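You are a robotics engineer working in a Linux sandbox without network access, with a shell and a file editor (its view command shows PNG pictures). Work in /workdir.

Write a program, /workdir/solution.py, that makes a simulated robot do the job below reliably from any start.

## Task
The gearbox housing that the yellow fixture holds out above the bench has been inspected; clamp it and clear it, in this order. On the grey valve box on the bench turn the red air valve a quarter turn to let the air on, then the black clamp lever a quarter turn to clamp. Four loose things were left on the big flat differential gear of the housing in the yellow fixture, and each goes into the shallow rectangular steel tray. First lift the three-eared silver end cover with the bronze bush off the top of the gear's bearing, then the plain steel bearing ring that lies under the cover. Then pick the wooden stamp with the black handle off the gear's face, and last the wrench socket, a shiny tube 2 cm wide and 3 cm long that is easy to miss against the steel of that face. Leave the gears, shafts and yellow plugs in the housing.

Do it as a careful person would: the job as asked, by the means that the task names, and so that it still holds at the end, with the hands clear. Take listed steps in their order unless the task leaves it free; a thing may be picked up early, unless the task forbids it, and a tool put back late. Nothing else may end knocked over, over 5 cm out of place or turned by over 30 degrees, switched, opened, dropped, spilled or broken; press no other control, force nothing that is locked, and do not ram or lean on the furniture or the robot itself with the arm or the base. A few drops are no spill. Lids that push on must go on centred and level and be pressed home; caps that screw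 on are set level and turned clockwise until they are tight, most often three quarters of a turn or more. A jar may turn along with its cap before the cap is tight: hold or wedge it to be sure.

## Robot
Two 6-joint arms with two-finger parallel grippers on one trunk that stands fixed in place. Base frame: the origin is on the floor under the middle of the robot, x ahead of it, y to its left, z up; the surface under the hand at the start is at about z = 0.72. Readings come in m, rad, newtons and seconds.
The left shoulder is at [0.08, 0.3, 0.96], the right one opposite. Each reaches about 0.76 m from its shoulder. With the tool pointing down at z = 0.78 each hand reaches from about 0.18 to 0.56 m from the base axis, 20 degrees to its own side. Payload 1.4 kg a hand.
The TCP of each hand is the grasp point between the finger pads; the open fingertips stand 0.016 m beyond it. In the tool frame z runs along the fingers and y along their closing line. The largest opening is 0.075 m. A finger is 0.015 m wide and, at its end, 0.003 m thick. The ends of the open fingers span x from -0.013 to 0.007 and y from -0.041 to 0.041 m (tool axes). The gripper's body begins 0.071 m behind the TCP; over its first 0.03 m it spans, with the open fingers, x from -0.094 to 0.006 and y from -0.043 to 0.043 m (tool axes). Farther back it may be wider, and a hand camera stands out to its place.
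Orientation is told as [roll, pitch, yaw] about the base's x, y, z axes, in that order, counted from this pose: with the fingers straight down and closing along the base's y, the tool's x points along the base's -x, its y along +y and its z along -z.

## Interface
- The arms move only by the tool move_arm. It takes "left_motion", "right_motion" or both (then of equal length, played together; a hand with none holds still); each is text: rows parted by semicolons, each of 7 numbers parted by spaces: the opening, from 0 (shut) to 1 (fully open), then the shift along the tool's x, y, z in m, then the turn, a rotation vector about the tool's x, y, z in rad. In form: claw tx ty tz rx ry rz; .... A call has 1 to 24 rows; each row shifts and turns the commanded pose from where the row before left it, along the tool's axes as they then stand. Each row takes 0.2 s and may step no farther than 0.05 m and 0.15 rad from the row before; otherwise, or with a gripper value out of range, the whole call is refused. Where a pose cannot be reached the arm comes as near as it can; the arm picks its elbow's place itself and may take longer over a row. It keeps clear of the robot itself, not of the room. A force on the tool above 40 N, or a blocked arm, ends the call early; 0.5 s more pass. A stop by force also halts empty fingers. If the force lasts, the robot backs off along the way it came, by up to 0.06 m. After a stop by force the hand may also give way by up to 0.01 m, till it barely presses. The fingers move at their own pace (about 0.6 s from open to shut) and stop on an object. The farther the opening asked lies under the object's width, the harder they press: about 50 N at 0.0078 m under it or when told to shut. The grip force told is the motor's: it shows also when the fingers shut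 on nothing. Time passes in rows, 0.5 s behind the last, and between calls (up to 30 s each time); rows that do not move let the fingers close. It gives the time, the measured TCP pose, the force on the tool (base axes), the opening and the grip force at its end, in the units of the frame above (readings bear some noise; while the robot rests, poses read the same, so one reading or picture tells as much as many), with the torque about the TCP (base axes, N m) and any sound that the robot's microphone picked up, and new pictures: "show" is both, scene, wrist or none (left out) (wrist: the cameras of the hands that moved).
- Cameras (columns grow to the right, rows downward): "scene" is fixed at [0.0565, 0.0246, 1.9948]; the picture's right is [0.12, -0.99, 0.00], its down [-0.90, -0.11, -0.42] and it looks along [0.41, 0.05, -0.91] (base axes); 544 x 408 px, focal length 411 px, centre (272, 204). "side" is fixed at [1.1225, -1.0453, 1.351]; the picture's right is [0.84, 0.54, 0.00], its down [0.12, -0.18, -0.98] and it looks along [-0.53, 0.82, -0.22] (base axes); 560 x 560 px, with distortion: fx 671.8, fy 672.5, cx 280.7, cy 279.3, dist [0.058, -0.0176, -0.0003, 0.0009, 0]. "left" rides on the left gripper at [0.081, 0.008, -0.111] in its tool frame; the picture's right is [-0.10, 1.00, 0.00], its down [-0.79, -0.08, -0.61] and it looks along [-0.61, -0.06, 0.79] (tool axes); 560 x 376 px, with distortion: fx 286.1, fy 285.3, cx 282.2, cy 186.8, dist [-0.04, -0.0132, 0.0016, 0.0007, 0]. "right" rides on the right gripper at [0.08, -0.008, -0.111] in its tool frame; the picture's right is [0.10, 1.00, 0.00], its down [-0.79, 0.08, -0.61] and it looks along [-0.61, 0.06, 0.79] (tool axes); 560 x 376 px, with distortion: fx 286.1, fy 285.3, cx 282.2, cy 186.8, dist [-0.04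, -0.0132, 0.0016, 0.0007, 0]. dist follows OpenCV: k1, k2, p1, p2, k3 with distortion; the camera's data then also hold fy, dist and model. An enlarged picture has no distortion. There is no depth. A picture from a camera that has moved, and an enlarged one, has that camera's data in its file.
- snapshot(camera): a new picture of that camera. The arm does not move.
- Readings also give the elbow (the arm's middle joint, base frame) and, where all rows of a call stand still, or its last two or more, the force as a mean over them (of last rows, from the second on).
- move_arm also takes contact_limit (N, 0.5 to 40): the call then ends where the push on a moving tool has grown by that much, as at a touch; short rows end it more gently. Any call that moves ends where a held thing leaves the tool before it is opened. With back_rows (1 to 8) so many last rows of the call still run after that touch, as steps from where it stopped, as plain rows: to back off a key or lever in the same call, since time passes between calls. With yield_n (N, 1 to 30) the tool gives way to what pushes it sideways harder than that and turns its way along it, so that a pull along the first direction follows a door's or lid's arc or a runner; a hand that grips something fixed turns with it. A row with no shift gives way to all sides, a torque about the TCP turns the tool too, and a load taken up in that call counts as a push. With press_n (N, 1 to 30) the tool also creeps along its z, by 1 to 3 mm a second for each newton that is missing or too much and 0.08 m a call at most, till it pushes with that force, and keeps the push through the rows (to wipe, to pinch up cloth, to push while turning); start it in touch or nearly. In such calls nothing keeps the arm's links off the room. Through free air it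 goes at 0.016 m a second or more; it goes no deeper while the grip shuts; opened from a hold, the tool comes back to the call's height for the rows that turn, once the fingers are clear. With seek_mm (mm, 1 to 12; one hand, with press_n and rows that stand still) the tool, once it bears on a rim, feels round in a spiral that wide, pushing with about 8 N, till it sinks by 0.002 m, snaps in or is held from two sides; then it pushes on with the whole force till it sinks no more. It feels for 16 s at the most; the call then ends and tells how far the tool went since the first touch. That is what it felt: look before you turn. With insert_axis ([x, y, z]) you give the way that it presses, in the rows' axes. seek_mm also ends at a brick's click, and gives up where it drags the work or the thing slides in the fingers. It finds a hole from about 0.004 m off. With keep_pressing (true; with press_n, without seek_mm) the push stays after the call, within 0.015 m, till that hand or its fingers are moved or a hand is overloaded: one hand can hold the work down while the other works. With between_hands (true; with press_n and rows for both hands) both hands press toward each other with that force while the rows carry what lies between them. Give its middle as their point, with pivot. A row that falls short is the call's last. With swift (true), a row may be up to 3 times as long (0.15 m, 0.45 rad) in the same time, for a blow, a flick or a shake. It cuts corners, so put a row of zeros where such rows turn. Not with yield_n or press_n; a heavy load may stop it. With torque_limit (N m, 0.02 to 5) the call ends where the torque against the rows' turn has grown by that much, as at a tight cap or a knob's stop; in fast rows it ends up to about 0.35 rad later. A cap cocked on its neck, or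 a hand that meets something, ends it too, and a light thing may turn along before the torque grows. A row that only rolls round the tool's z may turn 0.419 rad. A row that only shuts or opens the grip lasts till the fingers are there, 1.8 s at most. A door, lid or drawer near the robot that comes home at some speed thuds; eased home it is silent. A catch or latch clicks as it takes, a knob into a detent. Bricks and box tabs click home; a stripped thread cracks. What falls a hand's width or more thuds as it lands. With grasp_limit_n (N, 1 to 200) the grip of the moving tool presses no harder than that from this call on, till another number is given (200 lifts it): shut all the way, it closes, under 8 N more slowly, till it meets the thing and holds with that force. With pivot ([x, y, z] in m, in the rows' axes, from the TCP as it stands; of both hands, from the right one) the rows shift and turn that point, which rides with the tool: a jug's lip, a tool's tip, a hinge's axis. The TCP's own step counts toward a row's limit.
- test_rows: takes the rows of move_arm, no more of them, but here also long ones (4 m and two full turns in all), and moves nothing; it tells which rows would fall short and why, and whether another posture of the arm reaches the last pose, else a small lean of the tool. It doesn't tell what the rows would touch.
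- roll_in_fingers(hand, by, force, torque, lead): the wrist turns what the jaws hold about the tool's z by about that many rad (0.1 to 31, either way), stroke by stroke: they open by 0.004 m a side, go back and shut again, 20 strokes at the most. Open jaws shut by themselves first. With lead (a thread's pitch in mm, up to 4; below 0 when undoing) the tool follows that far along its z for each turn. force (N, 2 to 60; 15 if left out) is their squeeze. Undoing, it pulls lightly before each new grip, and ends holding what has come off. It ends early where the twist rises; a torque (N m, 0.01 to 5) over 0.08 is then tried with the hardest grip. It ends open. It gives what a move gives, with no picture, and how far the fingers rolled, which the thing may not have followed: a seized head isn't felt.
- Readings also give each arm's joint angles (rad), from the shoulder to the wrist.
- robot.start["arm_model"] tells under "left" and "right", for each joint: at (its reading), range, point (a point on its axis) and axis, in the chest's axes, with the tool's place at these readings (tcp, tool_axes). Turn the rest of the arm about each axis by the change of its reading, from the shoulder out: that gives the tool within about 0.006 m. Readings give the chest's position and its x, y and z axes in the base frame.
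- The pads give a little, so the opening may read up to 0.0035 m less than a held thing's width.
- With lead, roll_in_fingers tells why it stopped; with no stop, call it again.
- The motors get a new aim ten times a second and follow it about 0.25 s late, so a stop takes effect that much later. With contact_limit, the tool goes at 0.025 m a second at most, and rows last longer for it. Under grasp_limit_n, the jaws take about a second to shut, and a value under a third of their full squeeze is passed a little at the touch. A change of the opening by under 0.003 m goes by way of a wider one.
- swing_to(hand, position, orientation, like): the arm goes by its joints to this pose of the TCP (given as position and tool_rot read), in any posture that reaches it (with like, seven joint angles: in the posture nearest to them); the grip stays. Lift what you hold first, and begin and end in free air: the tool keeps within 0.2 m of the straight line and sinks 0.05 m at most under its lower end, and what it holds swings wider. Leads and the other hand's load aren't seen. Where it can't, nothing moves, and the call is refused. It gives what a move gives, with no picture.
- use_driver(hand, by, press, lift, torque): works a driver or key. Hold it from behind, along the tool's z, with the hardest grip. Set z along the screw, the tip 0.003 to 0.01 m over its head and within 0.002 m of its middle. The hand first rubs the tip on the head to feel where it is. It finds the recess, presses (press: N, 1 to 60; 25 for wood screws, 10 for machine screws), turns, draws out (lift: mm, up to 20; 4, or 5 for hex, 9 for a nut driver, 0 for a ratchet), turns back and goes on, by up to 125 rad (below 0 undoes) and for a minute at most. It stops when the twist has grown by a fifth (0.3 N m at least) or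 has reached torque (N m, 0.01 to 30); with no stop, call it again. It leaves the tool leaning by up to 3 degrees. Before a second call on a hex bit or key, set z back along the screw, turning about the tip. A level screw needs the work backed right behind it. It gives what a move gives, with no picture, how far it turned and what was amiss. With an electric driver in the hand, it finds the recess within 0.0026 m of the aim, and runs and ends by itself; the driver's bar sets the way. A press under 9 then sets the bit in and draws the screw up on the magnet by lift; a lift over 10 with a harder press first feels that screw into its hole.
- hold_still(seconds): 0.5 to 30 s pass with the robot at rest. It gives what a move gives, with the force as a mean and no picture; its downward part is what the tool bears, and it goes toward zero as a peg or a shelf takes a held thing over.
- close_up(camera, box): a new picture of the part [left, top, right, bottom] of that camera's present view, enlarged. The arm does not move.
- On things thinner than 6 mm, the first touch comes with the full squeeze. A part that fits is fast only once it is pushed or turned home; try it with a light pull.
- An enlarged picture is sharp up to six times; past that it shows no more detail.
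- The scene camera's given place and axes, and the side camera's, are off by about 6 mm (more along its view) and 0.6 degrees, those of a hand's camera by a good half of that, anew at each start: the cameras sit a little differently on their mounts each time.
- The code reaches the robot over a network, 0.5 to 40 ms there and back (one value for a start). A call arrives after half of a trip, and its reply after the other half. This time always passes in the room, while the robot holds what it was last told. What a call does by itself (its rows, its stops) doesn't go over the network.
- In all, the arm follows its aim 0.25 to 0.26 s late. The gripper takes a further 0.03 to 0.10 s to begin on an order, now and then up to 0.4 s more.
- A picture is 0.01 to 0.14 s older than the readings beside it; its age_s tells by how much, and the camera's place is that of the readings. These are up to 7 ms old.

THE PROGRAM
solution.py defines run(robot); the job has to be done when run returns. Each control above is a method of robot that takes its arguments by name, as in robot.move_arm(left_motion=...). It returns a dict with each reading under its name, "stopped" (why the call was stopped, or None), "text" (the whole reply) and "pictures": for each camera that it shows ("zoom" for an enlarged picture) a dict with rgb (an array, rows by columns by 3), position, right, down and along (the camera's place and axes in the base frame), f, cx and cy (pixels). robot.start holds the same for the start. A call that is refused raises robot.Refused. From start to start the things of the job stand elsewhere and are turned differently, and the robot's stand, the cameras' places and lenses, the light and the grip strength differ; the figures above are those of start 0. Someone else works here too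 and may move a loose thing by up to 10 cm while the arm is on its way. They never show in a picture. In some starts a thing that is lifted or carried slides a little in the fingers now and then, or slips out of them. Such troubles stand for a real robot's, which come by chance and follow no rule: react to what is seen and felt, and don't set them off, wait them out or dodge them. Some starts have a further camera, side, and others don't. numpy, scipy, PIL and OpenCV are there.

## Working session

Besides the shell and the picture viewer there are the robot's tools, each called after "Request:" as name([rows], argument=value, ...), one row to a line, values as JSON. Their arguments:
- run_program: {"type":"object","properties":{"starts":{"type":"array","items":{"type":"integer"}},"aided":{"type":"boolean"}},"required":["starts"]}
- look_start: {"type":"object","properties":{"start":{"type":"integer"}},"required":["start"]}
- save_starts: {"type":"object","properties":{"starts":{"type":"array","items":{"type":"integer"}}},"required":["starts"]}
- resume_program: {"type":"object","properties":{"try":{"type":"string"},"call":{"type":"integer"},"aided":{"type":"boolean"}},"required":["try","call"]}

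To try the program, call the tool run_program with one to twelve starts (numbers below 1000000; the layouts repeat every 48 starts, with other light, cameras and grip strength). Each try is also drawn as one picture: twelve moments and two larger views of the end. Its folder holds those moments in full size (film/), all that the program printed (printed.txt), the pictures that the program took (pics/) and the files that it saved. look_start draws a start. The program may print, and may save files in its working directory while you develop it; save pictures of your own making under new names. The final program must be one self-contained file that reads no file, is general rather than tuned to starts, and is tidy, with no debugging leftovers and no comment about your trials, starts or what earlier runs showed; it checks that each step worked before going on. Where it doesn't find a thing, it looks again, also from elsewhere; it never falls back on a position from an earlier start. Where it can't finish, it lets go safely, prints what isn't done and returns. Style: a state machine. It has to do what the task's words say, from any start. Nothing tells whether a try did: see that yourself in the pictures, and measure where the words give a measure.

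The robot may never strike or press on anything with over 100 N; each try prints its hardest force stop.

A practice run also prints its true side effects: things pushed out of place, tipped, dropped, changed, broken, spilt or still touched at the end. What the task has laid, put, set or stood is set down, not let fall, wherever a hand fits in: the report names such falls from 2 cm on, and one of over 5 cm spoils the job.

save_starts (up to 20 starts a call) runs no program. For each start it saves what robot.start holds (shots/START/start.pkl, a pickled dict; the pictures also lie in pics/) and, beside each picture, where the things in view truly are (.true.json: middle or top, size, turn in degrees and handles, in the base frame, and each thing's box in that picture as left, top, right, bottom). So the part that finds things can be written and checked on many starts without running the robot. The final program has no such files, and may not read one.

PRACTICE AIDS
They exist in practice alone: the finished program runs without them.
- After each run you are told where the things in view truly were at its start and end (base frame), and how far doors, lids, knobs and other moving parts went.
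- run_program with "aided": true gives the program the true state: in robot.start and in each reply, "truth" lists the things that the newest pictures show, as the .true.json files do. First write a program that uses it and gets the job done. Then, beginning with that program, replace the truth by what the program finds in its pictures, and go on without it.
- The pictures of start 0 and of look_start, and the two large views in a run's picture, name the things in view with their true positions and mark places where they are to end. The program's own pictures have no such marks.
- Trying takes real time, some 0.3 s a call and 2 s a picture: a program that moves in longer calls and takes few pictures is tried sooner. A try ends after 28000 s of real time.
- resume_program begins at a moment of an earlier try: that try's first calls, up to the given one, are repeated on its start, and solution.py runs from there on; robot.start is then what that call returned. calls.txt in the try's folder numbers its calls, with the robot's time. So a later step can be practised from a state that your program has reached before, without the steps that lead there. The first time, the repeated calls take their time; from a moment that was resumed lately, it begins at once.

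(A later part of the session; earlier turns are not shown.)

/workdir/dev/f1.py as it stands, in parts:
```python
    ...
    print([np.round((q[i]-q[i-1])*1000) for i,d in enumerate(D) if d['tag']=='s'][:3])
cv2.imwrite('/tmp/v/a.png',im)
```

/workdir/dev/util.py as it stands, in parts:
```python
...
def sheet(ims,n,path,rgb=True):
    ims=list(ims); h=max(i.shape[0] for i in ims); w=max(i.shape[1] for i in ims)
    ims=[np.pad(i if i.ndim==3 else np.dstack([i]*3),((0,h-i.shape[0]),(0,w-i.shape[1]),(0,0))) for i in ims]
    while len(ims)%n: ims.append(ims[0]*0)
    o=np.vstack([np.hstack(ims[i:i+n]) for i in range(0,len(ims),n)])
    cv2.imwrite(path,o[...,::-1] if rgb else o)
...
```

```bash
cd /workdir; f() { awk '/DROP|STOP stopped/{p=1} /STATE (carry|choose_grip)/{p=0} p' runs/042_start$1/log.txt | grep -v "move \[\|register\|  aim\|jaws\|steel drip\|STATE recover" | cut -c1-190; }; for s in 11 13 14; do echo == $s; f $s | head -60; done
```

```text
== 11
[ 52.2] DROP end cover [ 372.7  296.3 1192. ]
[ 53.6]   heard heard: thud, thud
[ 55.2] STATE search end cover real 93
[ 56.8]     TRUTH bearing end cover [-45. 841. 645.] -54.0 tilt 138 [0.601, 0.689]
[ 56.8]   changes 15 3
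[ 56.8]   recognise bearing end cover 16 spot [395.3 323.6 720. ] foot [407.9 295.1 719.7] tilt 0 e -0.00
[ 56.8]   recognise bearing end cover 17 spot [ 526.4 -394.8  720. ] foot [ 533.5 -366.8  721.1] tilt 108 e 0.38
[ 56.8]   recognise bearing end cover 18 spot [ 478.2 -315.8  720. ] foot [ 507.3 -342.8  712.2] tilt 72 e 0.28
[128.6]   changes 19 3
[128.6]   recognise bearing end cover 20 spot [395.3 324.  720. ] foot [401.1 307.7 719.9] tilt 0 e -0.01
[128.6]   recognise bearing end cover 21 spot [ 526.6 -395.6  720. ] foot [ 537.  -362.2  719. ] tilt 108 e 0.38
[128.6]   recognise bearing end cover 22 spot [ 478.2 -315.8  720. ] foot [ 514.  -347.9  717.6] tilt 72 e 0.28
[195.9]   changes 23 3
[195.9]   recognise bearing end cover 24 spot [395.5 323.8 720. ] foot [412.6 347.  720.1] tilt 138 e -0.01
[195.9]   recognise bearing end cover 25 spot [ 526.6 -395.2  720. ] foot [ 538.5 -422.1  719.8] tilt 179 e 0.16
[195.9]   recognise bearing end cover 26 spot [ 478.2 -315.8  720. ] foot [ 517.7 -342.1  714.4] tilt 72 e 0.32
[195.9]   recognise bearing end cover 27 spot [ 625.7  293.  1161. ] foot [ 629.   300.  1160.8] tilt 179 e 0.47
[195.9] STATE view_astray end cover real 618
[299.6]   seek bearing end cover [30] at [ 645.   300.  1214.9] yaw -22 moved [16.  -0.  22.9] e 0.29 t 0.00
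[299.6] TROUBLE there is no room to take up the end cover
[299.6] TROUBLE there is no room to take up the end cover
[306.6] STATE search end cover real 646
[307.8]   changes 31 3
[307.8]   recognise bearing end cover 32 spot [395.4 323.6 720. ] foot [372.3 345.6 720.2] tilt 138 e 0.02
[307.8]   recognise bearing end cover 33 spot [ 526.6 -395.7  720. ] foot [ 535.8 -418.3  718.8] tilt 1 e 0.17
[307.8]   recognise bearing end cover 34 spot [ 478.3 -315.6  720. ] foot [ 512.7 -344.   715.8] tilt 72 e 0.31
[396.6]   changes 35 3
[396.6]   recognise bearing end cover 36 spot [395.4 323.9 720. ] foot [406.2 296.2 720. ] tilt 0 e -0.00
[396.6]   recognise bearing end cover 37 spot [ 526.4 -395.6  720. ] foot [ 538.5 -422.2  719.7] tilt 179 e 0.15
[396.6]   recognise bearing end cover 38 spot [ 478.4 -315.8  720. ] foot [ 502.1 -345.9  718.6] tilt 108 e 0.27
[485.5]   changes 39 3
[485.5]   recognise bearing end cover 40 spot [395.4 323.5 720. ] foot [379.8 337.5 720. ] tilt 138 e -0.00
[485.5]   recognise bearing end cover 41 spot [ 526.4 -395.1  720. ] foot [ 535.9 -418.6  718.8] tilt 1 e 0.16
[485.5]   recognise bearing end cover 42 spot [ 478.4 -315.9  720. ] foot [ 504.8 -347.6  717. ] tilt 108 e 0.33
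[485.5]   recognise bearing end cover 43 spot [ 625.7  293.  1161. ] foot [ 629.   300.  1160.8] tilt 179 e 0.47
[485.5] STATE view_astray end cover real 1143
[606.0]   seek bearing end cover [46] at [ 638.7  309.2 1215.1] yaw -6 moved [ 9.7  9.1 23.1] e 0.32 t 0.00
[606.0] TROUBLE there is no room to take up the end cover
[606.0] TROUBLE there is no room to take up the end cover
[612.8] STATE search end cover real 1172
[614.0]   changes 47 3
[614.0]   recognise bearing end cover 48 spot [395.6 323.9 720. ] foot [374.3 346.  719.8] tilt 138 e 0.02
[614.0]   recognise bearing end cover 49 spot [ 526.6 -395.7  720. ] foot [ 535.8 -418.7  719.4] tilt 1 e 0.17
[614.0]   recognise bearing end cover 50 spot [ 478.2 -315.8  720. ] foot [ 502.7 -348.2  719. ] tilt 108 e 0.33
[681.7]   changes 51 3
[681.7]   recognise bearing end cover 52 spot [395.2 323.6 720. ] foot [370.5 334.9 720. ] tilt 180 e -0.01
[681.7]   recognise bearing end cover 53 spot [ 526.7 -395.7  720. ] foot [ 535.7 -418.5  718.8] tilt 1 e 0.17
[681.7]   recognise bearing end cover 54 spot [ 478.2 -315.4  720. ] foot [ 503.4 -348.1  714.5] tilt 72 e 0.29
[758.1]   changes 55 3
[758.1]   recognise bearing end cover 56 spot [395.6 323.8 720. ] foot [413.2 305.9 720.1] tilt 138 e -0.00
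[758.1]   recognise bearing end cover 57 spot [ 526.5 -395.3  720. ] foot [ 535.8 -418.5  719.4] tilt 1 e 0.17
[758.1]   recognise bearing end cover 58 spot [ 478.4 -315.7  720. ] foot [ 509.2 -340.3  721.3] tilt 72 e 0.27
[758.1]   recognise bearing end cover 59 spot [ 625.7  293.  1161. ] foot [ 629.   300.  1160.8] tilt 179 e 0.47
[758.1] STATE view_astray end cover real 1527
[861.8]   seek bearing end cover [62] at [ 669.1  294.9 1213.1] yaw -24 moved [40.1 -5.1 21.1] e 0.32 t 0.00
[861.8] TROUBLE there is no room to take up the end cover
[861.8] TROUBLE there is no room to take up the end cover
[868.6] STATE search end cover real 1552
[869.9]   changes 63 4
[869.9]   recognise bearing end cover 64 spot [395.4 323.8 720. ] foot [371.  334.8 719.9] tilt 138 e 0.00
== 13
[130.9] DROP bearing ring [ 412.2  295.9 1255.4]
[132.3]   heard heard: thud
[133.8] STATE search bearing ring real 216
[133.8]     TRUTH bearing outer ring [351. 307. 728.] -159.0 tilt 180 [0.72, 0.736]
[133.8]   changes 28 2
[133.8]   recognise bearing outer ring 29 spot [391.  289.8 720. ] foot [368.8 296.4 719.4] tilt 1 e 0.76
[133.8] STATE view_astray bearing ring real 222
[144.1]   seek bearing outer ring [31] at [360.4 305.7 720.2] yaw 163 moved [-8.4  9.4  0.2] e 0.58 t 0.00
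[144.1]   plan_pinch [358.3 336.  739.1] [-2.1 78.  -0.7] local [  7.8 -28.9  13.8] opening 33 merit 4.6
[144.1] STATE pinch bearing ring real 243
[152.5]   seek bearing outer ring [32] at [362.7 306.6 717. ] yaw 163 moved [ 2.4  0.9 -3.2] e 0.55 t 0.00
[155.6]   seek bearing outer ring [33] at [362.8 305.4 717.5] yaw 163 moved [ 0.1 -1.3  0.6] e 0.43 t 0.00
[163.4] STATE lift bearing ring real 261
[166.7] STATE lay_down bearing ring real 264
[171.3]     TRUTH bearing outer ring [263. 117. 868.] 166.0 tilt 176 [0.857, 0.879]
[171.3]   plan_place [370.4 136.6 743.1] [-39.2  76.   -0.7] gap 12.8 local [-30.  32.   4.]
[176.8]     TRUTH bearing outer ring [338. 117. 811.] 166.0 tilt 178 [0.802, 0.821]
[188.2] STATE check_laid bearing ring real 293
[189.6]     TRUTH bearing outer ring [340. 121. 732.] 166.0 tilt 180 [0.724, 0.74]
[189.6]   seek bearing outer ring [37] at [347.  116.  724.6] yaw 130 moved [-7.3  5.1  0. ] e 0.45 t 0.00
[189.6] STATE view_gear stamp real 297
[195.7]   seek inspection stamp [38] at [ 573.4  250.5 1161. ] yaw -61 moved [0. 0. 0.] e 0.54 t 0.36
[195.7]   odd_spot [ 580.7  331.2 1161. ] 2.47
[236.7] DROP stamp [ 383.6  293.4 1080.3]
[238.0]   heard heard: thud, thud
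[239.5] STATE search stamp real 381
[241.5]     TRUTH inspection stamp [ 94. 416.  20.] 40.0 tilt 105 [-0.013, 0.053]
[241.5]   changes 45 2
[241.5]   recognise inspection stamp 46 spot [458.5 276.  720. ] foot [491.8 291.9 735.7] tilt 107 e 0.26
[241.5]   recognise inspection stamp 47 spot [390.5 102.7 720. ] foot [369.3 111.1 719. ] tilt 2 e 0.37
[257.7]   changes 48 3
[257.7]   recognise inspection stamp 49 spot [390.2 102.1 720. ] foot [369.3 111.5 719.5] tilt 1 e 0.39
[257.7]   recognise inspection stamp 50 spot [555.2 456.9 720. ] foot [534.1 463.  716. ] tilt 28 e 0.24
[257.7]   recognise inspection stamp 51 spot [585.3 405.6 720. ] foot [585.4 412.9 719.3] tilt 2 e 0.31
[280.1]   changes 52 1
[280.1]   recognise inspection stamp 53 spot [469.1 278.9 720. ] foot [489.9 266.9 733.9] tilt 107 e 0.30
[280.1]   recognise inspection stamp 54 spot [ 643.7  290.2 1161. ] foot [ 600.1  239.1 1158.6] tilt 60 e 0.30
[280.1] STATE view_gear stamp real 515
[301.1]   seek inspection stamp [55] at [ 575.1  249.  1161. ] yaw -58 moved [ 1.7 -1.5  0. ] e 0.26 t 0.00
[301.1]   seek inspection stamp [56] at [ 727.3  295.5 1161. ] yaw -85 moved [83.7  5.3  0. ] e 0.21 t 0.48
[301.1]   seek inspection stamp [57] at [ 727.4  289.6 1161. ] yaw -90 moved [ 0.1 -5.9  0. ] e 0.17 t 0.50
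[301.1]   seek inspection stamp [58] at [ 727.3  295.5 1161. ] yaw -85 moved [83.7  5.3  0. ] e 0.21 t 0.48
[301.1]   odd_spot [ 579.7  331.2 1161. ] 2.58
[301.1]   seek inspection stamp [60] at [ 588.2  247.5 1161. ] yaw -68 moved [14.8 -3.   0. ] e 0.20 t 0.27
[301.1]   seek inspection stamp [61] at [ 694.3  239.8 1161. ] yaw 101 moved [ 50.6 -50.4   0. ] e 0.16 t 0.37
[301.1]   seek inspection stamp [62] at [ 699.2  239.2 1161. ] yaw 105 moved [ 4.9 -0.6  0. ] e 0.13 t 0.40
[301.1]   seek inspection stamp [63] at [ 694.3  239.8 1161. ] yaw 101 moved [ 50.6 -50.4   0. ] e 0.16 t 0.37
[301.1] STATE search stamp real 543
[301.1]   changes 64 2
[301.1]   recognise inspection stamp 65 spot [458.5 276.  720. ] foot [491.6 270.2 735.5] tilt 107 e 0.28
[301.1]   recognise inspection stamp 66 spot [390.5 102.9 720. ] foot [369.5 110.9 719.8] tilt 1 e 0.39
[326.3]   changes 67 4
[326.3]   recognise inspection stamp 68 spot [390.2 102.4 720. ] foot [369.6 111.  719.5] tilt 1 e 0.40
[326.3] STATE view_gear socket real 599
[335.8]   odd_spot [ 579.7  331.2 1161. ] 2.59
== 14
[ 51.6] DROP end cover [ 428.4  269.9 1185.5]
[ 52.9]   heard heard: thud
[ 54.4] STATE search end cover real 90
[ 55.8]     TRUTH bearing end cover [407. 292. 730.] -97.0 tilt 0 [0.72, 0.74]
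[ 55.8]   changes 15 3
[ 55.8]   recognise bearing end cover 16 spot [ 511.4 -448.8  720. ] foot [ 544.7 -431.3  726.3] tilt 91 e 0.20
[ 55.8]   recognise bearing end cover 17 spot [539.4 271.1 720. ] foot [565.2 294.7 717.2] tilt 88 e 0.43
[ 55.8] STATE view_astray end cover real 196
[113.4]   seek bearing end cover [19] at [557.8 300.7 765.7] yaw 55 moved [-3.7  5.1 -0.4] e 0.12 t 0.00
[113.4] TROUBLE the end cover is not where it was
[113.4] STATE search end cover real 219
[118.2]   recognise bearing end cover 20 spot [557.8 300.7 720. ] foot [565.7 303.8 721.9] tilt 88 e 0.46
[118.2] STATE view_astray end cover real 257
[149.5]   seek bearing end cover [22] at [575.6 327.5 771.1] yaw 96 moved [14.1 16.7  5. ] e 0.25 t 0.00
[149.5] TROUBLE there is no room to take up the end cover
[149.5] TROUBLE there is no room to take up the end cover
[149.5] STATE search end cover real 280
[154.8]   recognise bearing end cover 23 spot [575.6 327.5 720. ] foot [565.  302.6 720.1] tilt 88 e 0.46
[154.8] STATE view_astray end cover real 324
[185.7]   seek bearing end cover [25] at [564.2 330.2 778.7] yaw 65 moved [ 2.8 26.2  9.7] e 0.22 t 0.00
[185.7] TROUBLE there is no room to take up the end cover
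[185.7] TROUBLE there is no room to take up the end cover
[185.7] STATE search end cover real 345
[191.1]   recognise bearing end cover 26 spot [564.2 330.2 720. ] foot [565.  303.1 720.2] tilt 88 e 0.46
[191.1] STATE view_astray end cover real 397
[223.3]   seek bearing end cover [28] at [568.7 331.3 775.3] yaw 64 moved [ 7.3 26.6  6.3] e 0.22 t 0.00
[223.3] TROUBLE there is no room to take up the end cover
[223.3] TROUBLE there is no room to take up the end cover
[223.3] STATE search end cover real 419
[223.3] STATE view_gear end cover real 419
[228.7]   seek bearing end cover [29] at [561.5 313.9 775.3] yaw 66 moved [ -7.2 -17.4   0. ] e 0.44 t 0.00
[228.7]   seek inspection stamp [30] at [ 610.7  208.3 1161. ] yaw -59 moved [ 0. -0.  0.] e 0.58 t 0.32
```

```bash
cd /workdir/dev;  export PYTHONPATH=.:$PYTHONPATH; cat > sh2.py <<'EOF'
import sys,cv2,glob,numpy as np
from util import sheet
ims=[]
for a in sys.argv[3:]:
    run,ns=a.split(':')
    for n in ns.split(','):
        im=cv2.imread(glob.glob(f'/workdir/runs/{run}/d{int(n):03d}.jpg')[0]); w=int(sys.argv[2]); im=cv2.resize(im,(w,im.shape[0]*w//im.shape[1]),interpolation=cv2.INTER_AREA)
        cv2.putText(im,run+':'+n,(4,14),0,0.45,(0,255,255),1); ims.append(im)
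sheet(ims,int(sys.argv[1]),'/tmp/v/a.png',rgb=False)
EOF
python sh2.py 3 620 042_start11:15,16,27 042_start13:28,45,49 042_start14:15,17,19
```

```text
(no output)
```

View /tmp/v/a.png

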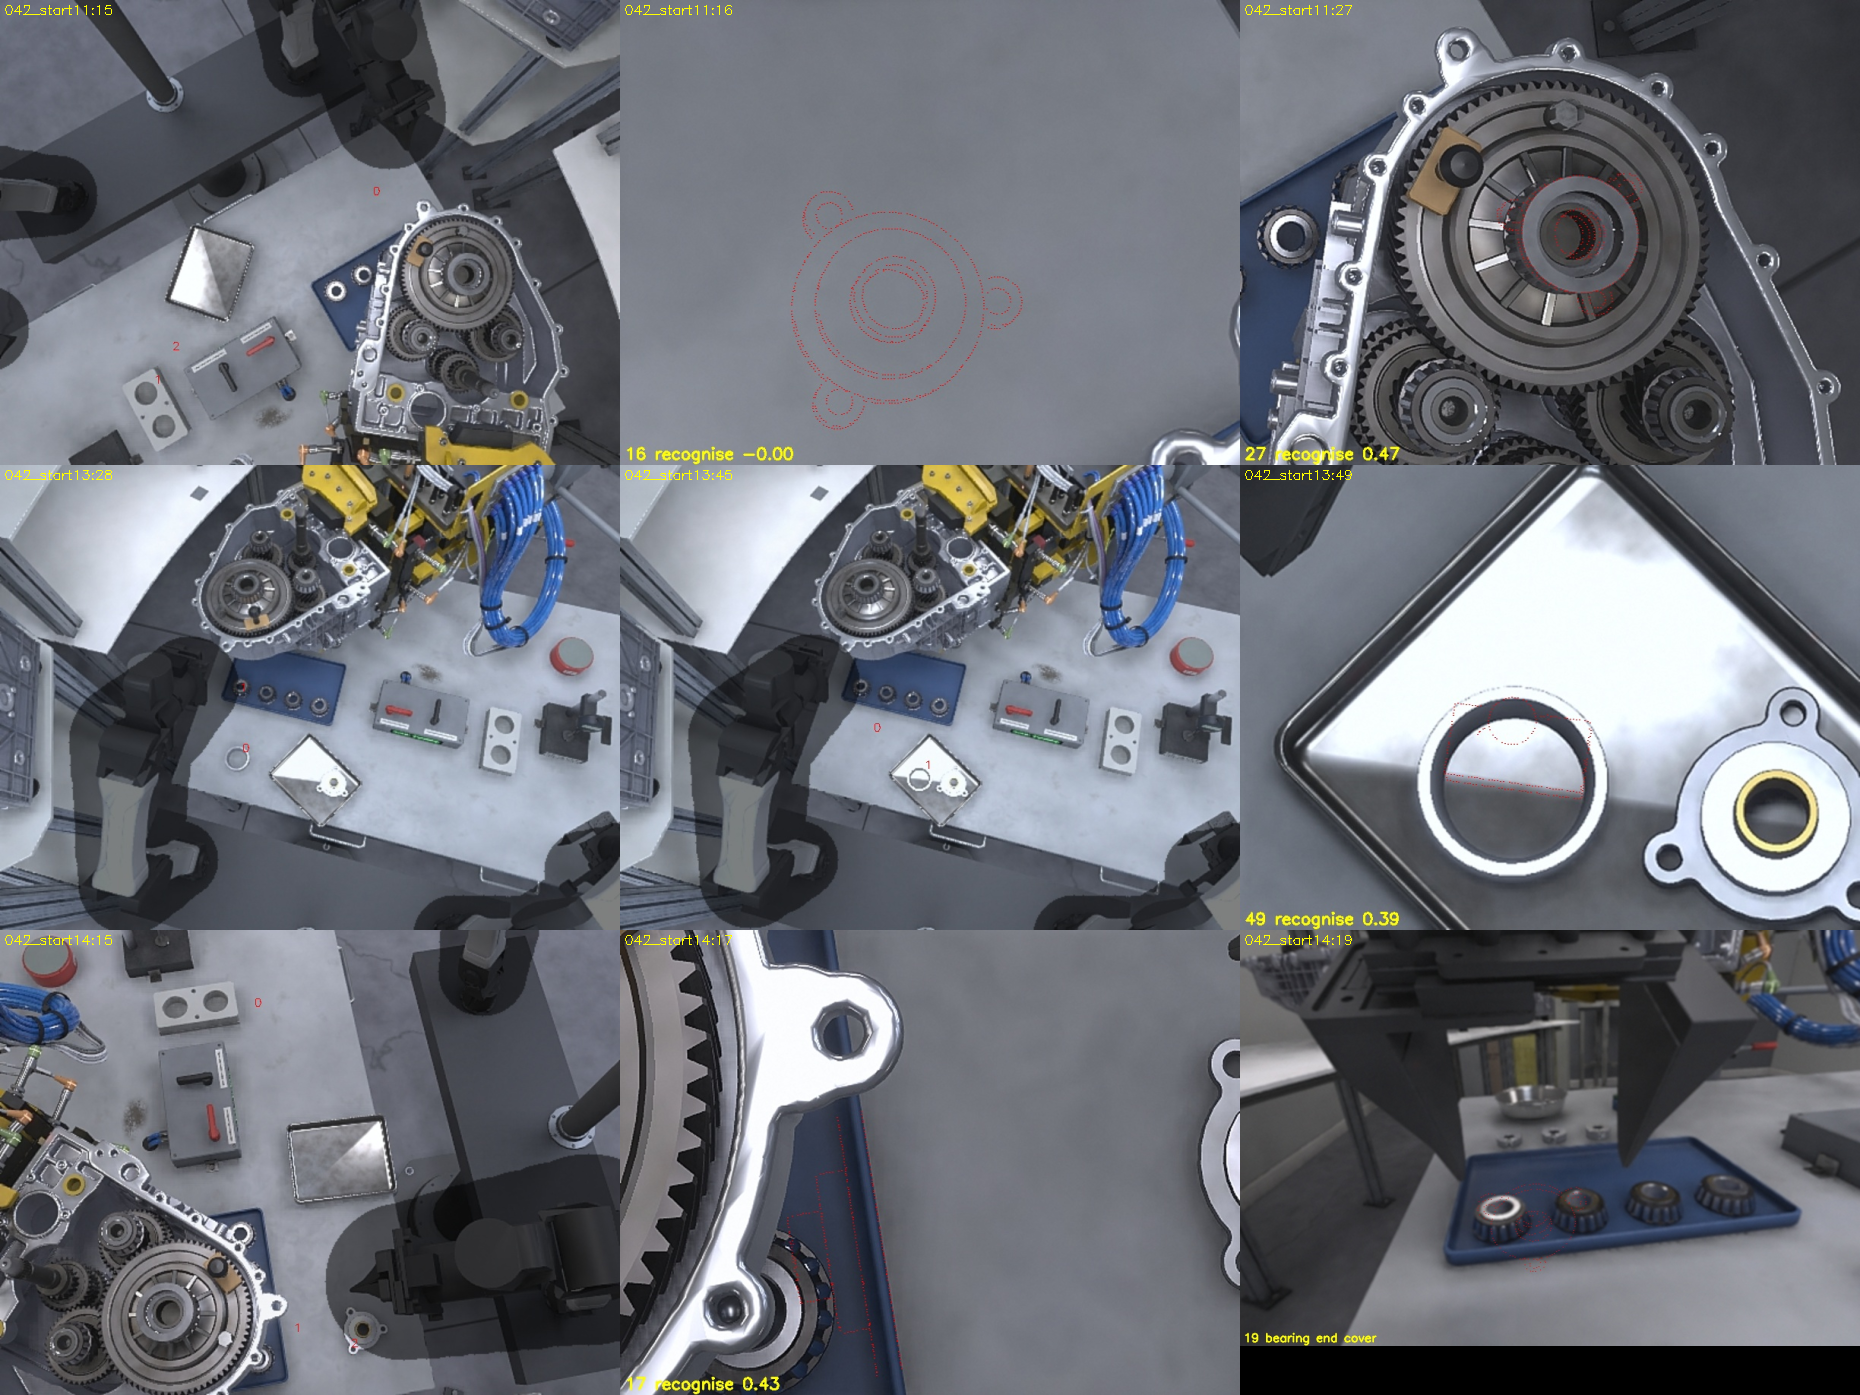

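```bash
cd /workdir; f() { awk '/DROP bearing|DROP socket/{p=1} /STATE (carry|choose_grip)|DROP stamp/{p=0} p' runs/042_start$1/log.txt | grep -v "move \[\|register\|jaws 0.[1-9]\|steel drip\|STATE recover\|changes\|foot.*7[123].\.[0-9]\] tilt [0-9]* e -*0\.[0123]" | cut -c1-170; }; for s in 10 17; do echo == $s; f $s | head -75; done
```

```text
== 10
[194.3] DROP bearing ring [ 575.   315.4 1256.4]
[195.6]   heard heard: thud
[195.6]   jaws 1.0 0.075 F [2.3 0.7 0.3]
[197.3]   heard heard: thud, thud
[197.3]   jaws 0.0 0.0 F [-2.6 -0.9 -1.4]
[200.7] STATE search bearing ring real 314
[203.0]     TRUTH bearing outer ring [ 991. 1520.    8.] -44.0 tilt 0 [0.0, 0.016]
[203.0]   recognise bearing outer ring 44 spot [381.4 265.8 720. ] foot [368.5 258.3 723.2] tilt 14 e 0.51
[203.0] STATE view_astray bearing ring real 329
[217.2]   seek bearing outer ring [46] at [354.3 267.3 736.1] yaw -130 moved [-15.5   7.5   4.3] e 0.33 t 0.00
[217.2]   plan_pinch [366.  238.3 747. ] [35.1 54.   2.7] local [ 7.5 29.   8.9] opening 33 merit 3.3
[217.2] STATE pinch bearing ring real 347
[225.0]   seek bearing outer ring [47] at [359.5 259.4 728.5] yaw -130 moved [ 5.2 -8.  -7.6] e 0.28 t 0.00
[228.1]   seek bearing outer ring [48] at [351.8 258.  724.8] yaw -130 moved [-7.7 -1.4 -3.7] e 0.25 t 0.00
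[231.7]   aim [352.1 219.7 755.9] from [-3.5  2.9 -1.8] to [1.5 0.9 0. ] dip 53.7 F [-1.3  0.4  0.9]
[236.7]   aim [359.9 226.  742.2] from [-7.  -1.8 -9.2] to [ 4.9  1.1 -0.2] dip 56.0 F [-0.2 -0.3  3.4]
[241.4]   aim [363.6 228.9 735.7] from [-2.3  0.  -5.8] to [-1.8  1.2 -5.2] dip 53.7 F [-1.4 -0.7 10.4]
[242.8]   jaws 0.0 0.0001 F [-2.   0.   7.4]
[242.8] TROUBLE the fingers did not get the bearing ring
[245.7] STATE search bearing ring real 372
[249.6]     TRUTH bearing end cover [388. 273. 730.] -75.0 tilt 0 [0.72, 0.74]
[249.6]   recognise bearing outer ring 49 spot [351.8 258.  720. ] foot [395.  272.2 716.8] tilt 5 e 0.54
[249.6] STATE view_astray bearing ring real 382
[264.4]   seek bearing outer ring [51] at [394.9 275.3 719.5] yaw -110 moved [-0.5  2.5 -0.5] e 0.36 t 0.00
[264.4]   plan_pinch [392.7 304.5 737. ] [-4.8 66.   4.6] local [-29.2  -7.7  10.4] opening 33 merit 5.5
[264.4] STATE pinch bearing ring real 406
[272.3]   seek bearing outer ring [52] at [396.1 273.9 719.4] yaw -110 moved [ 1.2 -1.5 -0.1] e 0.30 t 0.00
[275.3]   seek bearing outer ring [53] at [400.4 273.5 716.8] yaw -110 moved [ 4.4 -0.4 -2.5] e 0.22 t 0.00
[281.9]   aim [388.  301.7 757.1] from [-3.9 -0.6 -6.8] to [ 0.3 -0.1 -5.2] dip 66.9 F [-1.6  0.1  5.6]
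[286.9]   aim [394.9 302.3 741.6] from [-18.1   2.2 -16.6] to [21.7  1.5  5. ] dip 71.6 F [-0.2  0.8  6.9]
[292.2]   aim [398.2 302.7 734.3] from [24.4 -0.  -1.9] to [23.1  0.3 -2. ] dip 70.6 F [-8.6 -0.3 22.8]
[292.2] TROUBLE the fingers did not get the bearing ring
[295.4] STATE search bearing ring real 434
[298.9]     TRUTH bearing end cover [429. 267. 730.] -79.0 tilt 0 [0.72, 0.74]
[298.9]   recognise bearing outer ring 54 spot [400.4 273.5 720. ] foot [436.7 266.8 717.1] tilt 5 e 0.53
[298.9] STATE view_astray bearing ring real 443
[313.5]   seek bearing outer ring [56] at [440.4 263.7 716.5] yaw -79 moved [ 3.3 -3.7 -3.5] e 0.30 t 0.00
[313.5]   plan_pinch [453.  290.  734.3] [-34.2  66.    4.6] local [-21.3  21.4  10.8] opening 33 merit 4.3
[313.5] STATE pinch bearing ring real 465
[321.8]   seek bearing outer ring [57] at [442.4 262.1 712.5] yaw -79 moved [ 2.  -1.5 -4. ] e 0.36 t 0.00
[324.8]   seek bearing outer ring [58] at [443.9 260.5 713.5] yaw -79 moved [ 1.5 -1.6  1. ] e 0.37 t 0.00
[331.3]   aim [447.  291.1 754.1] from [ -7.4   0.5 -10.7] to [-2.  -1.  -8.9] dip 67.0 F [-0.1  0.2  6.5]
[334.4]   aim [453.4 288.3 738.6] from [  4.7  -3.5 -21.8] to [  4.6  -3.  -21.6] dip 66.9 F [-10.3   4.3  27.2]
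[335.7]   STOP stopped in row 4 (left hand): the force on the tool passed its limit at 40 N (the readings are from after the stop); the commanded pose is now the measured
[335.7] TROUBLE the left arm stopped in row 4 (left hand): the force on the tool passed its limit at 40 N (the readings are from after the stop); the commanded pose is no
[338.5] STATE search bearing ring real 489
[342.2]     TRUTH bearing end cover [472. 252. 730.] -83.0 tilt 0 [0.72, 0.74]
[342.2]   recognise bearing outer ring 59 spot [443.9 260.5 720. ] foot [479.  251.7 717. ] tilt 5 e 0.53
[342.2] STATE view_astray bearing ring real 505
[356.7]   seek bearing outer ring [61] at [488.4 248.4 718.1] yaw -97 moved [ 9.1 -4.  -1.9] e 0.31 t 0.00
[356.7]   plan_pinch [487.1 217.2 734.8] [ 7.9 54.   3.7] local [28.4  8.1 15. ] opening 33 merit 1.6
[356.7] STATE pinch bearing ring real 527
[364.7]   seek bearing outer ring [62] at [496.2 257.1 712.7] yaw -97 moved [ 7.8  8.8 -5.4] e 0.31 t 0.00
[367.9]   seek bearing outer ring [63] at [503.4 257.1 711.7] yaw -97 moved [ 7.1  0.  -1. ] e 0.28 t 0.00
[374.7]   aim [487.6 222.6 748.6] from [-6.1  1.9 -4.8] to [-4.9  1.5 -4.6] dip 54.7 F [-1.2 -0.9  0.7]
[379.7]   aim [497.4 224.9 734.9] from [ -0.2   1.8 -16.3] to [  0.8   2.7 -15.8] dip 54.4 F [-4.7 -1.2 13.1]
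[385.1]   aim [502.  226.  728.4] from [-11.8   0.9 -21.3] to [-10.5   1.7 -20.8] dip 52.5 F [-2.6 -1.1 16.7]
[385.1] TROUBLE the fingers did not get the bearing ring
[389.2] STATE search bearing ring real 561
[389.2] STATE view_gear bearing ring real 561
[392.9]     TRUTH bearing end cover [472. 262. 730.] -78.0 tilt 0 [0.72, 0.74]
[392.9]   seek bearing outer ring [64] at [503.4 257.1 711.7] yaw -97 moved [0. 0. 0.] e 0.00 t 0.00
[392.9]   seek bearing outer ring [65] at [503.4 257.1 711.7] yaw -97 moved [0. 0. 0.] e 0.00 t 0.00
[392.9]   seek inspection stamp [66] at [ 565.5  210.  1161. ] yaw -59 moved [-0.3 -0.1  0. ] e 0.54 t 0.37
[392.9]   odd_spot [ 567.1  286.1 1161. ] 2.48
[392.9]   seek bearing outer ring [68] at [503.4 257.1 711.7] yaw -97 moved [0. 0. 0.] e 0.00 t 0.00
[392.9]   seek bearing outer ring [69] at [503.4 257.1 711.7] yaw -97 moved [0. 0. 0.] e 0.00 t 0.00
[392.9] STATE search bearing ring real 572
[392.9] STATE view_gear stamp real 572
[397.2]   seek inspection stamp [70] at [ 565.8  210.2 1161. ] yaw -59 moved [0.3 0.2 0. ] e 0.54 t 0.38
[397.2]   odd_spot [ 568.1  287.1 1161. ] 2.49
== 17
[183.7] DROP bearing ring [ 615.9  268.2 1231.2]
[185.5]   jaws 1.0 0.0748 F [-0.2 -1.6  1.2]
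[187.0]   jaws 0.0 0.0002 F [ 0.3 -0.6 -0.8]
[190.3] STATE search bearing ring real 300
[192.7]     TRUTH bearing outer ring [ 616.  284. 1197.] -95.0 tilt 35 [1.166, 1.229]
[192.7]   recognise bearing outer ring 43 spot [371.8 264.  720. ] foot [368.6 275.1 725.5] tilt 11 e 0.56
[192.7] STATE view_astray bearing ring real 314
[206.8]   seek bearing outer ring [45] at [369.1 293.4 729.4] yaw -103 moved [ 0.3 16.9 -2.3] e 0.33 t 0.00
[206.8]   plan_pinch [371.1 320.8 747.4] [-12.9  66.   10.5] local [-30.  -0.   8.] opening 33 merit 4.4
[206.8] STATE pinch bearing ring real 334
[214.0]   seek bearing outer ring [46] at [372.9 290.5 722.3] yaw -103 moved [ 3.9 -2.9 -7.2] e 0.28 t 0.00
[217.1]   seek bearing outer ring [47] at [368.7 292.4 722.5] yaw -103 moved [-4.3  1.9  0.3] e 0.20 t 0.00
[217.1] TROUBLE the bearing ring is not where it was
[221.4] STATE search bearing ring real 346
[224.8]   recognise bearing outer ring 48 spot [368.7 292.4 720. ] foot [368.6 275.2 726. ] tilt 10 e 0.59
[224.8] STATE view_astray bearing ring real 360
[238.5]   seek bearing outer ring [50] at [365.2 296.4 733.9] yaw -91 moved [-3.7 19.9  2.1] e 0.32 t 0.00
[238.5]   plan_pinch [369.  323.9 751.3] [-16.4  66.    9.4] local [-29.    7.8   8. ] opening 33 merit 4.2
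[238.5] STATE pinch bearing ring real 377
[246.0]   seek bearing outer ring [51] at [366.2 299.8 727.6] yaw -91 moved [ 1.1  3.4 -6.2] e 0.30 t 0.00
[249.1]   seek bearing outer ring [52] at [365.2 299.7 727. ] yaw -91 moved [-1.  -0.2 -0.6] e 0.21 t 0.00
[252.1]   aim [358.3 326.5 767. ] from [ 0.9 -1.3  1.5] to [ 0.9 -1.3  1.5] dip 66.4 F [-1.  -0.4  1.4]
[253.5]   aim [365.7 327.  751.7] from [ 1.1 -0.6 -5.9] to [ 1.1 -0.6 -5.9] dip 66.3 F [-5.5 -0.6 10.4]
[258.4]   aim [369.1 327.2 744.4] from [-20.1  -0.3 -13.3] to [-19.3  -0.2 -12.9] dip 63.2 F [-0.5 -0.2 10. ]
[258.4] TROUBLE the fingers did not get the bearing ring
[262.0] STATE search bearing ring real 396
[265.4]     TRUTH bearing end cover [387. 286. 730.] -147.0 tilt 0 [0.72, 0.74]
[265.4]   recognise bearing outer ring 53 spot [365.2 299.7 720. ] foot [391.1 276.7 725.7] tilt 10 e 0.59
[265.4] STATE view_astray bearing ring real 413
[279.0]   seek bearing outer ring [55] at [394.7 297.4 728.8] yaw -107 moved [ 3.2 19.4 -2.9] e 0.32 t 0.00
[279.0]   plan_pinch [383.  323.1 745.4] [13.3 60.   8.9] local [-26. -15.   8.] opening 33 merit 4.2
[279.0] STATE pinch bearing ring real 431
[286.3]   seek bearing outer ring [56] at [404.5 295.6 717.4] yaw -107 moved [  9.8  -1.8 -11.3] e 0.32 t 0.00
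[289.6]   seek bearing outer ring [57] at [407.8 296.  715.4] yaw -107 moved [ 3.3  0.4 -2. ] e 0.29 t 0.00
[296.4]   aim [384.7 315.7 753.4] from [-11.    0.6 -12.8] to [20.3  2.   4.4] dip 66.4 F [-1.3  0.3  1.4]
[298.2]   aim [392.5 319.9 738.9] from [-0.   2.  -6.8] to [-0.   2.  -6.8] dip 60.1 F [-4.6 -1.1 11. ]
[303.1]   aim [396.1 321.8 732. ] from [-18.9   0.8 -13.3] to [-17.3   1.2 -13. ] dip 57.2 F [-2.  -0.8 11.9]
[303.1] TROUBLE the fingers did not get the bearing ring
[306.9] STATE search bearing ring real 455
[310.5]     TRUTH bearing end cover [434. 296. 730.] -147.0 tilt 0 [0.72, 0.74]
[310.5]   recognise bearing outer ring 58 spot [407.8 296.  720. ] foot [437.9 288.  717.8] tilt 4 e 0.56
[310.5] STATE view_astray bearing ring real 473
[324.5]   seek bearing outer ring [60] at [450.9 304.9 718.1] yaw -46 moved [12.7 16.5 -1.9] e 0.33 t 0.00
[324.5]   plan_pinch [427.2 323.6 735.4] [43.6 72.   0.5] local [-30.    0.3  11.9] opening 33 merit 2.7
[324.5] STATE pinch bearing ring real 488
[333.0]   seek bearing outer ring [61] at [447.2 310.2 715.1] yaw -46 moved [-3.8  5.3 -3.1] e 0.36 t 0.00
[336.2]   seek bearing outer ring [62] at [439.5 303.2 713.3] yaw -46 moved [-7.7 -6.9 -1.8] e 0.37 t 0.00
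[342.9]   aim [410.3 316.4 754.2] from [-4.4 -1.7 -8.8] to [-1.1  0.5 -7.9] dip 72.8 F [-2.2  1.4  3.3]
[348.3]   aim [414.  320.2 738.1] from [  2.5   1.9 -22.7] to [  1.9   1.2 -22.9] dip 73.2 F [-8.7 -0.6 24.1]
[349.8]   STOP stopped in row 5 (left hand): the force on the tool passed its limit at 41 N (the readings are from after the stop); the commanded pose is now the measured
[349.8] TROUBLE the left arm stopped in row 5 (left hand): the force on the tool passed its limit at 41 N (the readings are from after the stop); the commanded pose is no
[352.5] STATE search bearing ring real 515
[352.5] STATE view_gear bearing ring real 515
[357.0]     TRUTH bearing end cover [446. 296. 730.] -148.0 tilt 0 [0.72, 0.74]
[357.0]   seek bearing outer ring [63] at [439.5 303.2 713.3] yaw -46 moved [0. 0. 0.] e 0.00 t 0.00
[357.0]   seek bearing outer ring [64] at [439.5 303.2 713.3] yaw -46 moved [0. 0. 0.] e 0.00 t 0.00
[357.0]   seek inspection stamp [65] at [ 560.   205.8 1161. ] yaw -59 moved [-0.  0.  0.] e 0.58 t 0.39
[357.0]   odd_spot [ 568.5  286.3 1161. ] 2.50
[357.0]   seek bearing outer ring [67] at [439.5 303.2 713.3] yaw -46 moved [0. 0. 0.] e 0.00 t 0.00
[357.0]   seek bearing outer ring [68] at [439.5 303.2 713.3] yaw -46 moved [0. 0. 0.] e 0.00 t 0.00
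[357.0] STATE search bearing ring real 526
[357.0] STATE view_gear stamp real 526
[361.2]   seek inspection stamp [69] at [ 560.1  205.8 1161. ] yaw -59 moved [0. 0. 0.] e 0.57 t 0.39
[361.2]   odd_spot [ 567.5  285.3 1161. ] 2.54
[747.3] DROP socket [ 371.9  272.5 1076.7]
[748.7]   heard heard: thud
[750.0]   jaws 0.0 0.0001 F [ 0.6 -0.6  0.3]
[750.0] STATE search socket real 1171
[752.0]     TRUTH bearing outer ring [ 617.  283. 1198.] -95.0 tilt 36 [1.166, 1.229]
[752.0]     TRUTH socket [494.  52. 730.] 128.0 tilt 80 [0.712, 0.748]
[752.0]   recognise socket 125 spot [442.9 279.5 720. ] foot [450.8 290.4 721.1] tilt 13 e 0.60
[752.0] STATE view_astray socket real 1176
[762.8]   seek socket [127] at [458.9 307.  724.3] yaw -109 moved [ 7.8 13.5  1. ] e 0.40 t 0.00
[762.8]   plan_pinch [453.4 303.3 746. ] [-3.6 60.  12.8] local [-0.9 -0.1 17.9] opening 43 merit 5.1
[762.8] STATE pinch socket real 1190
```

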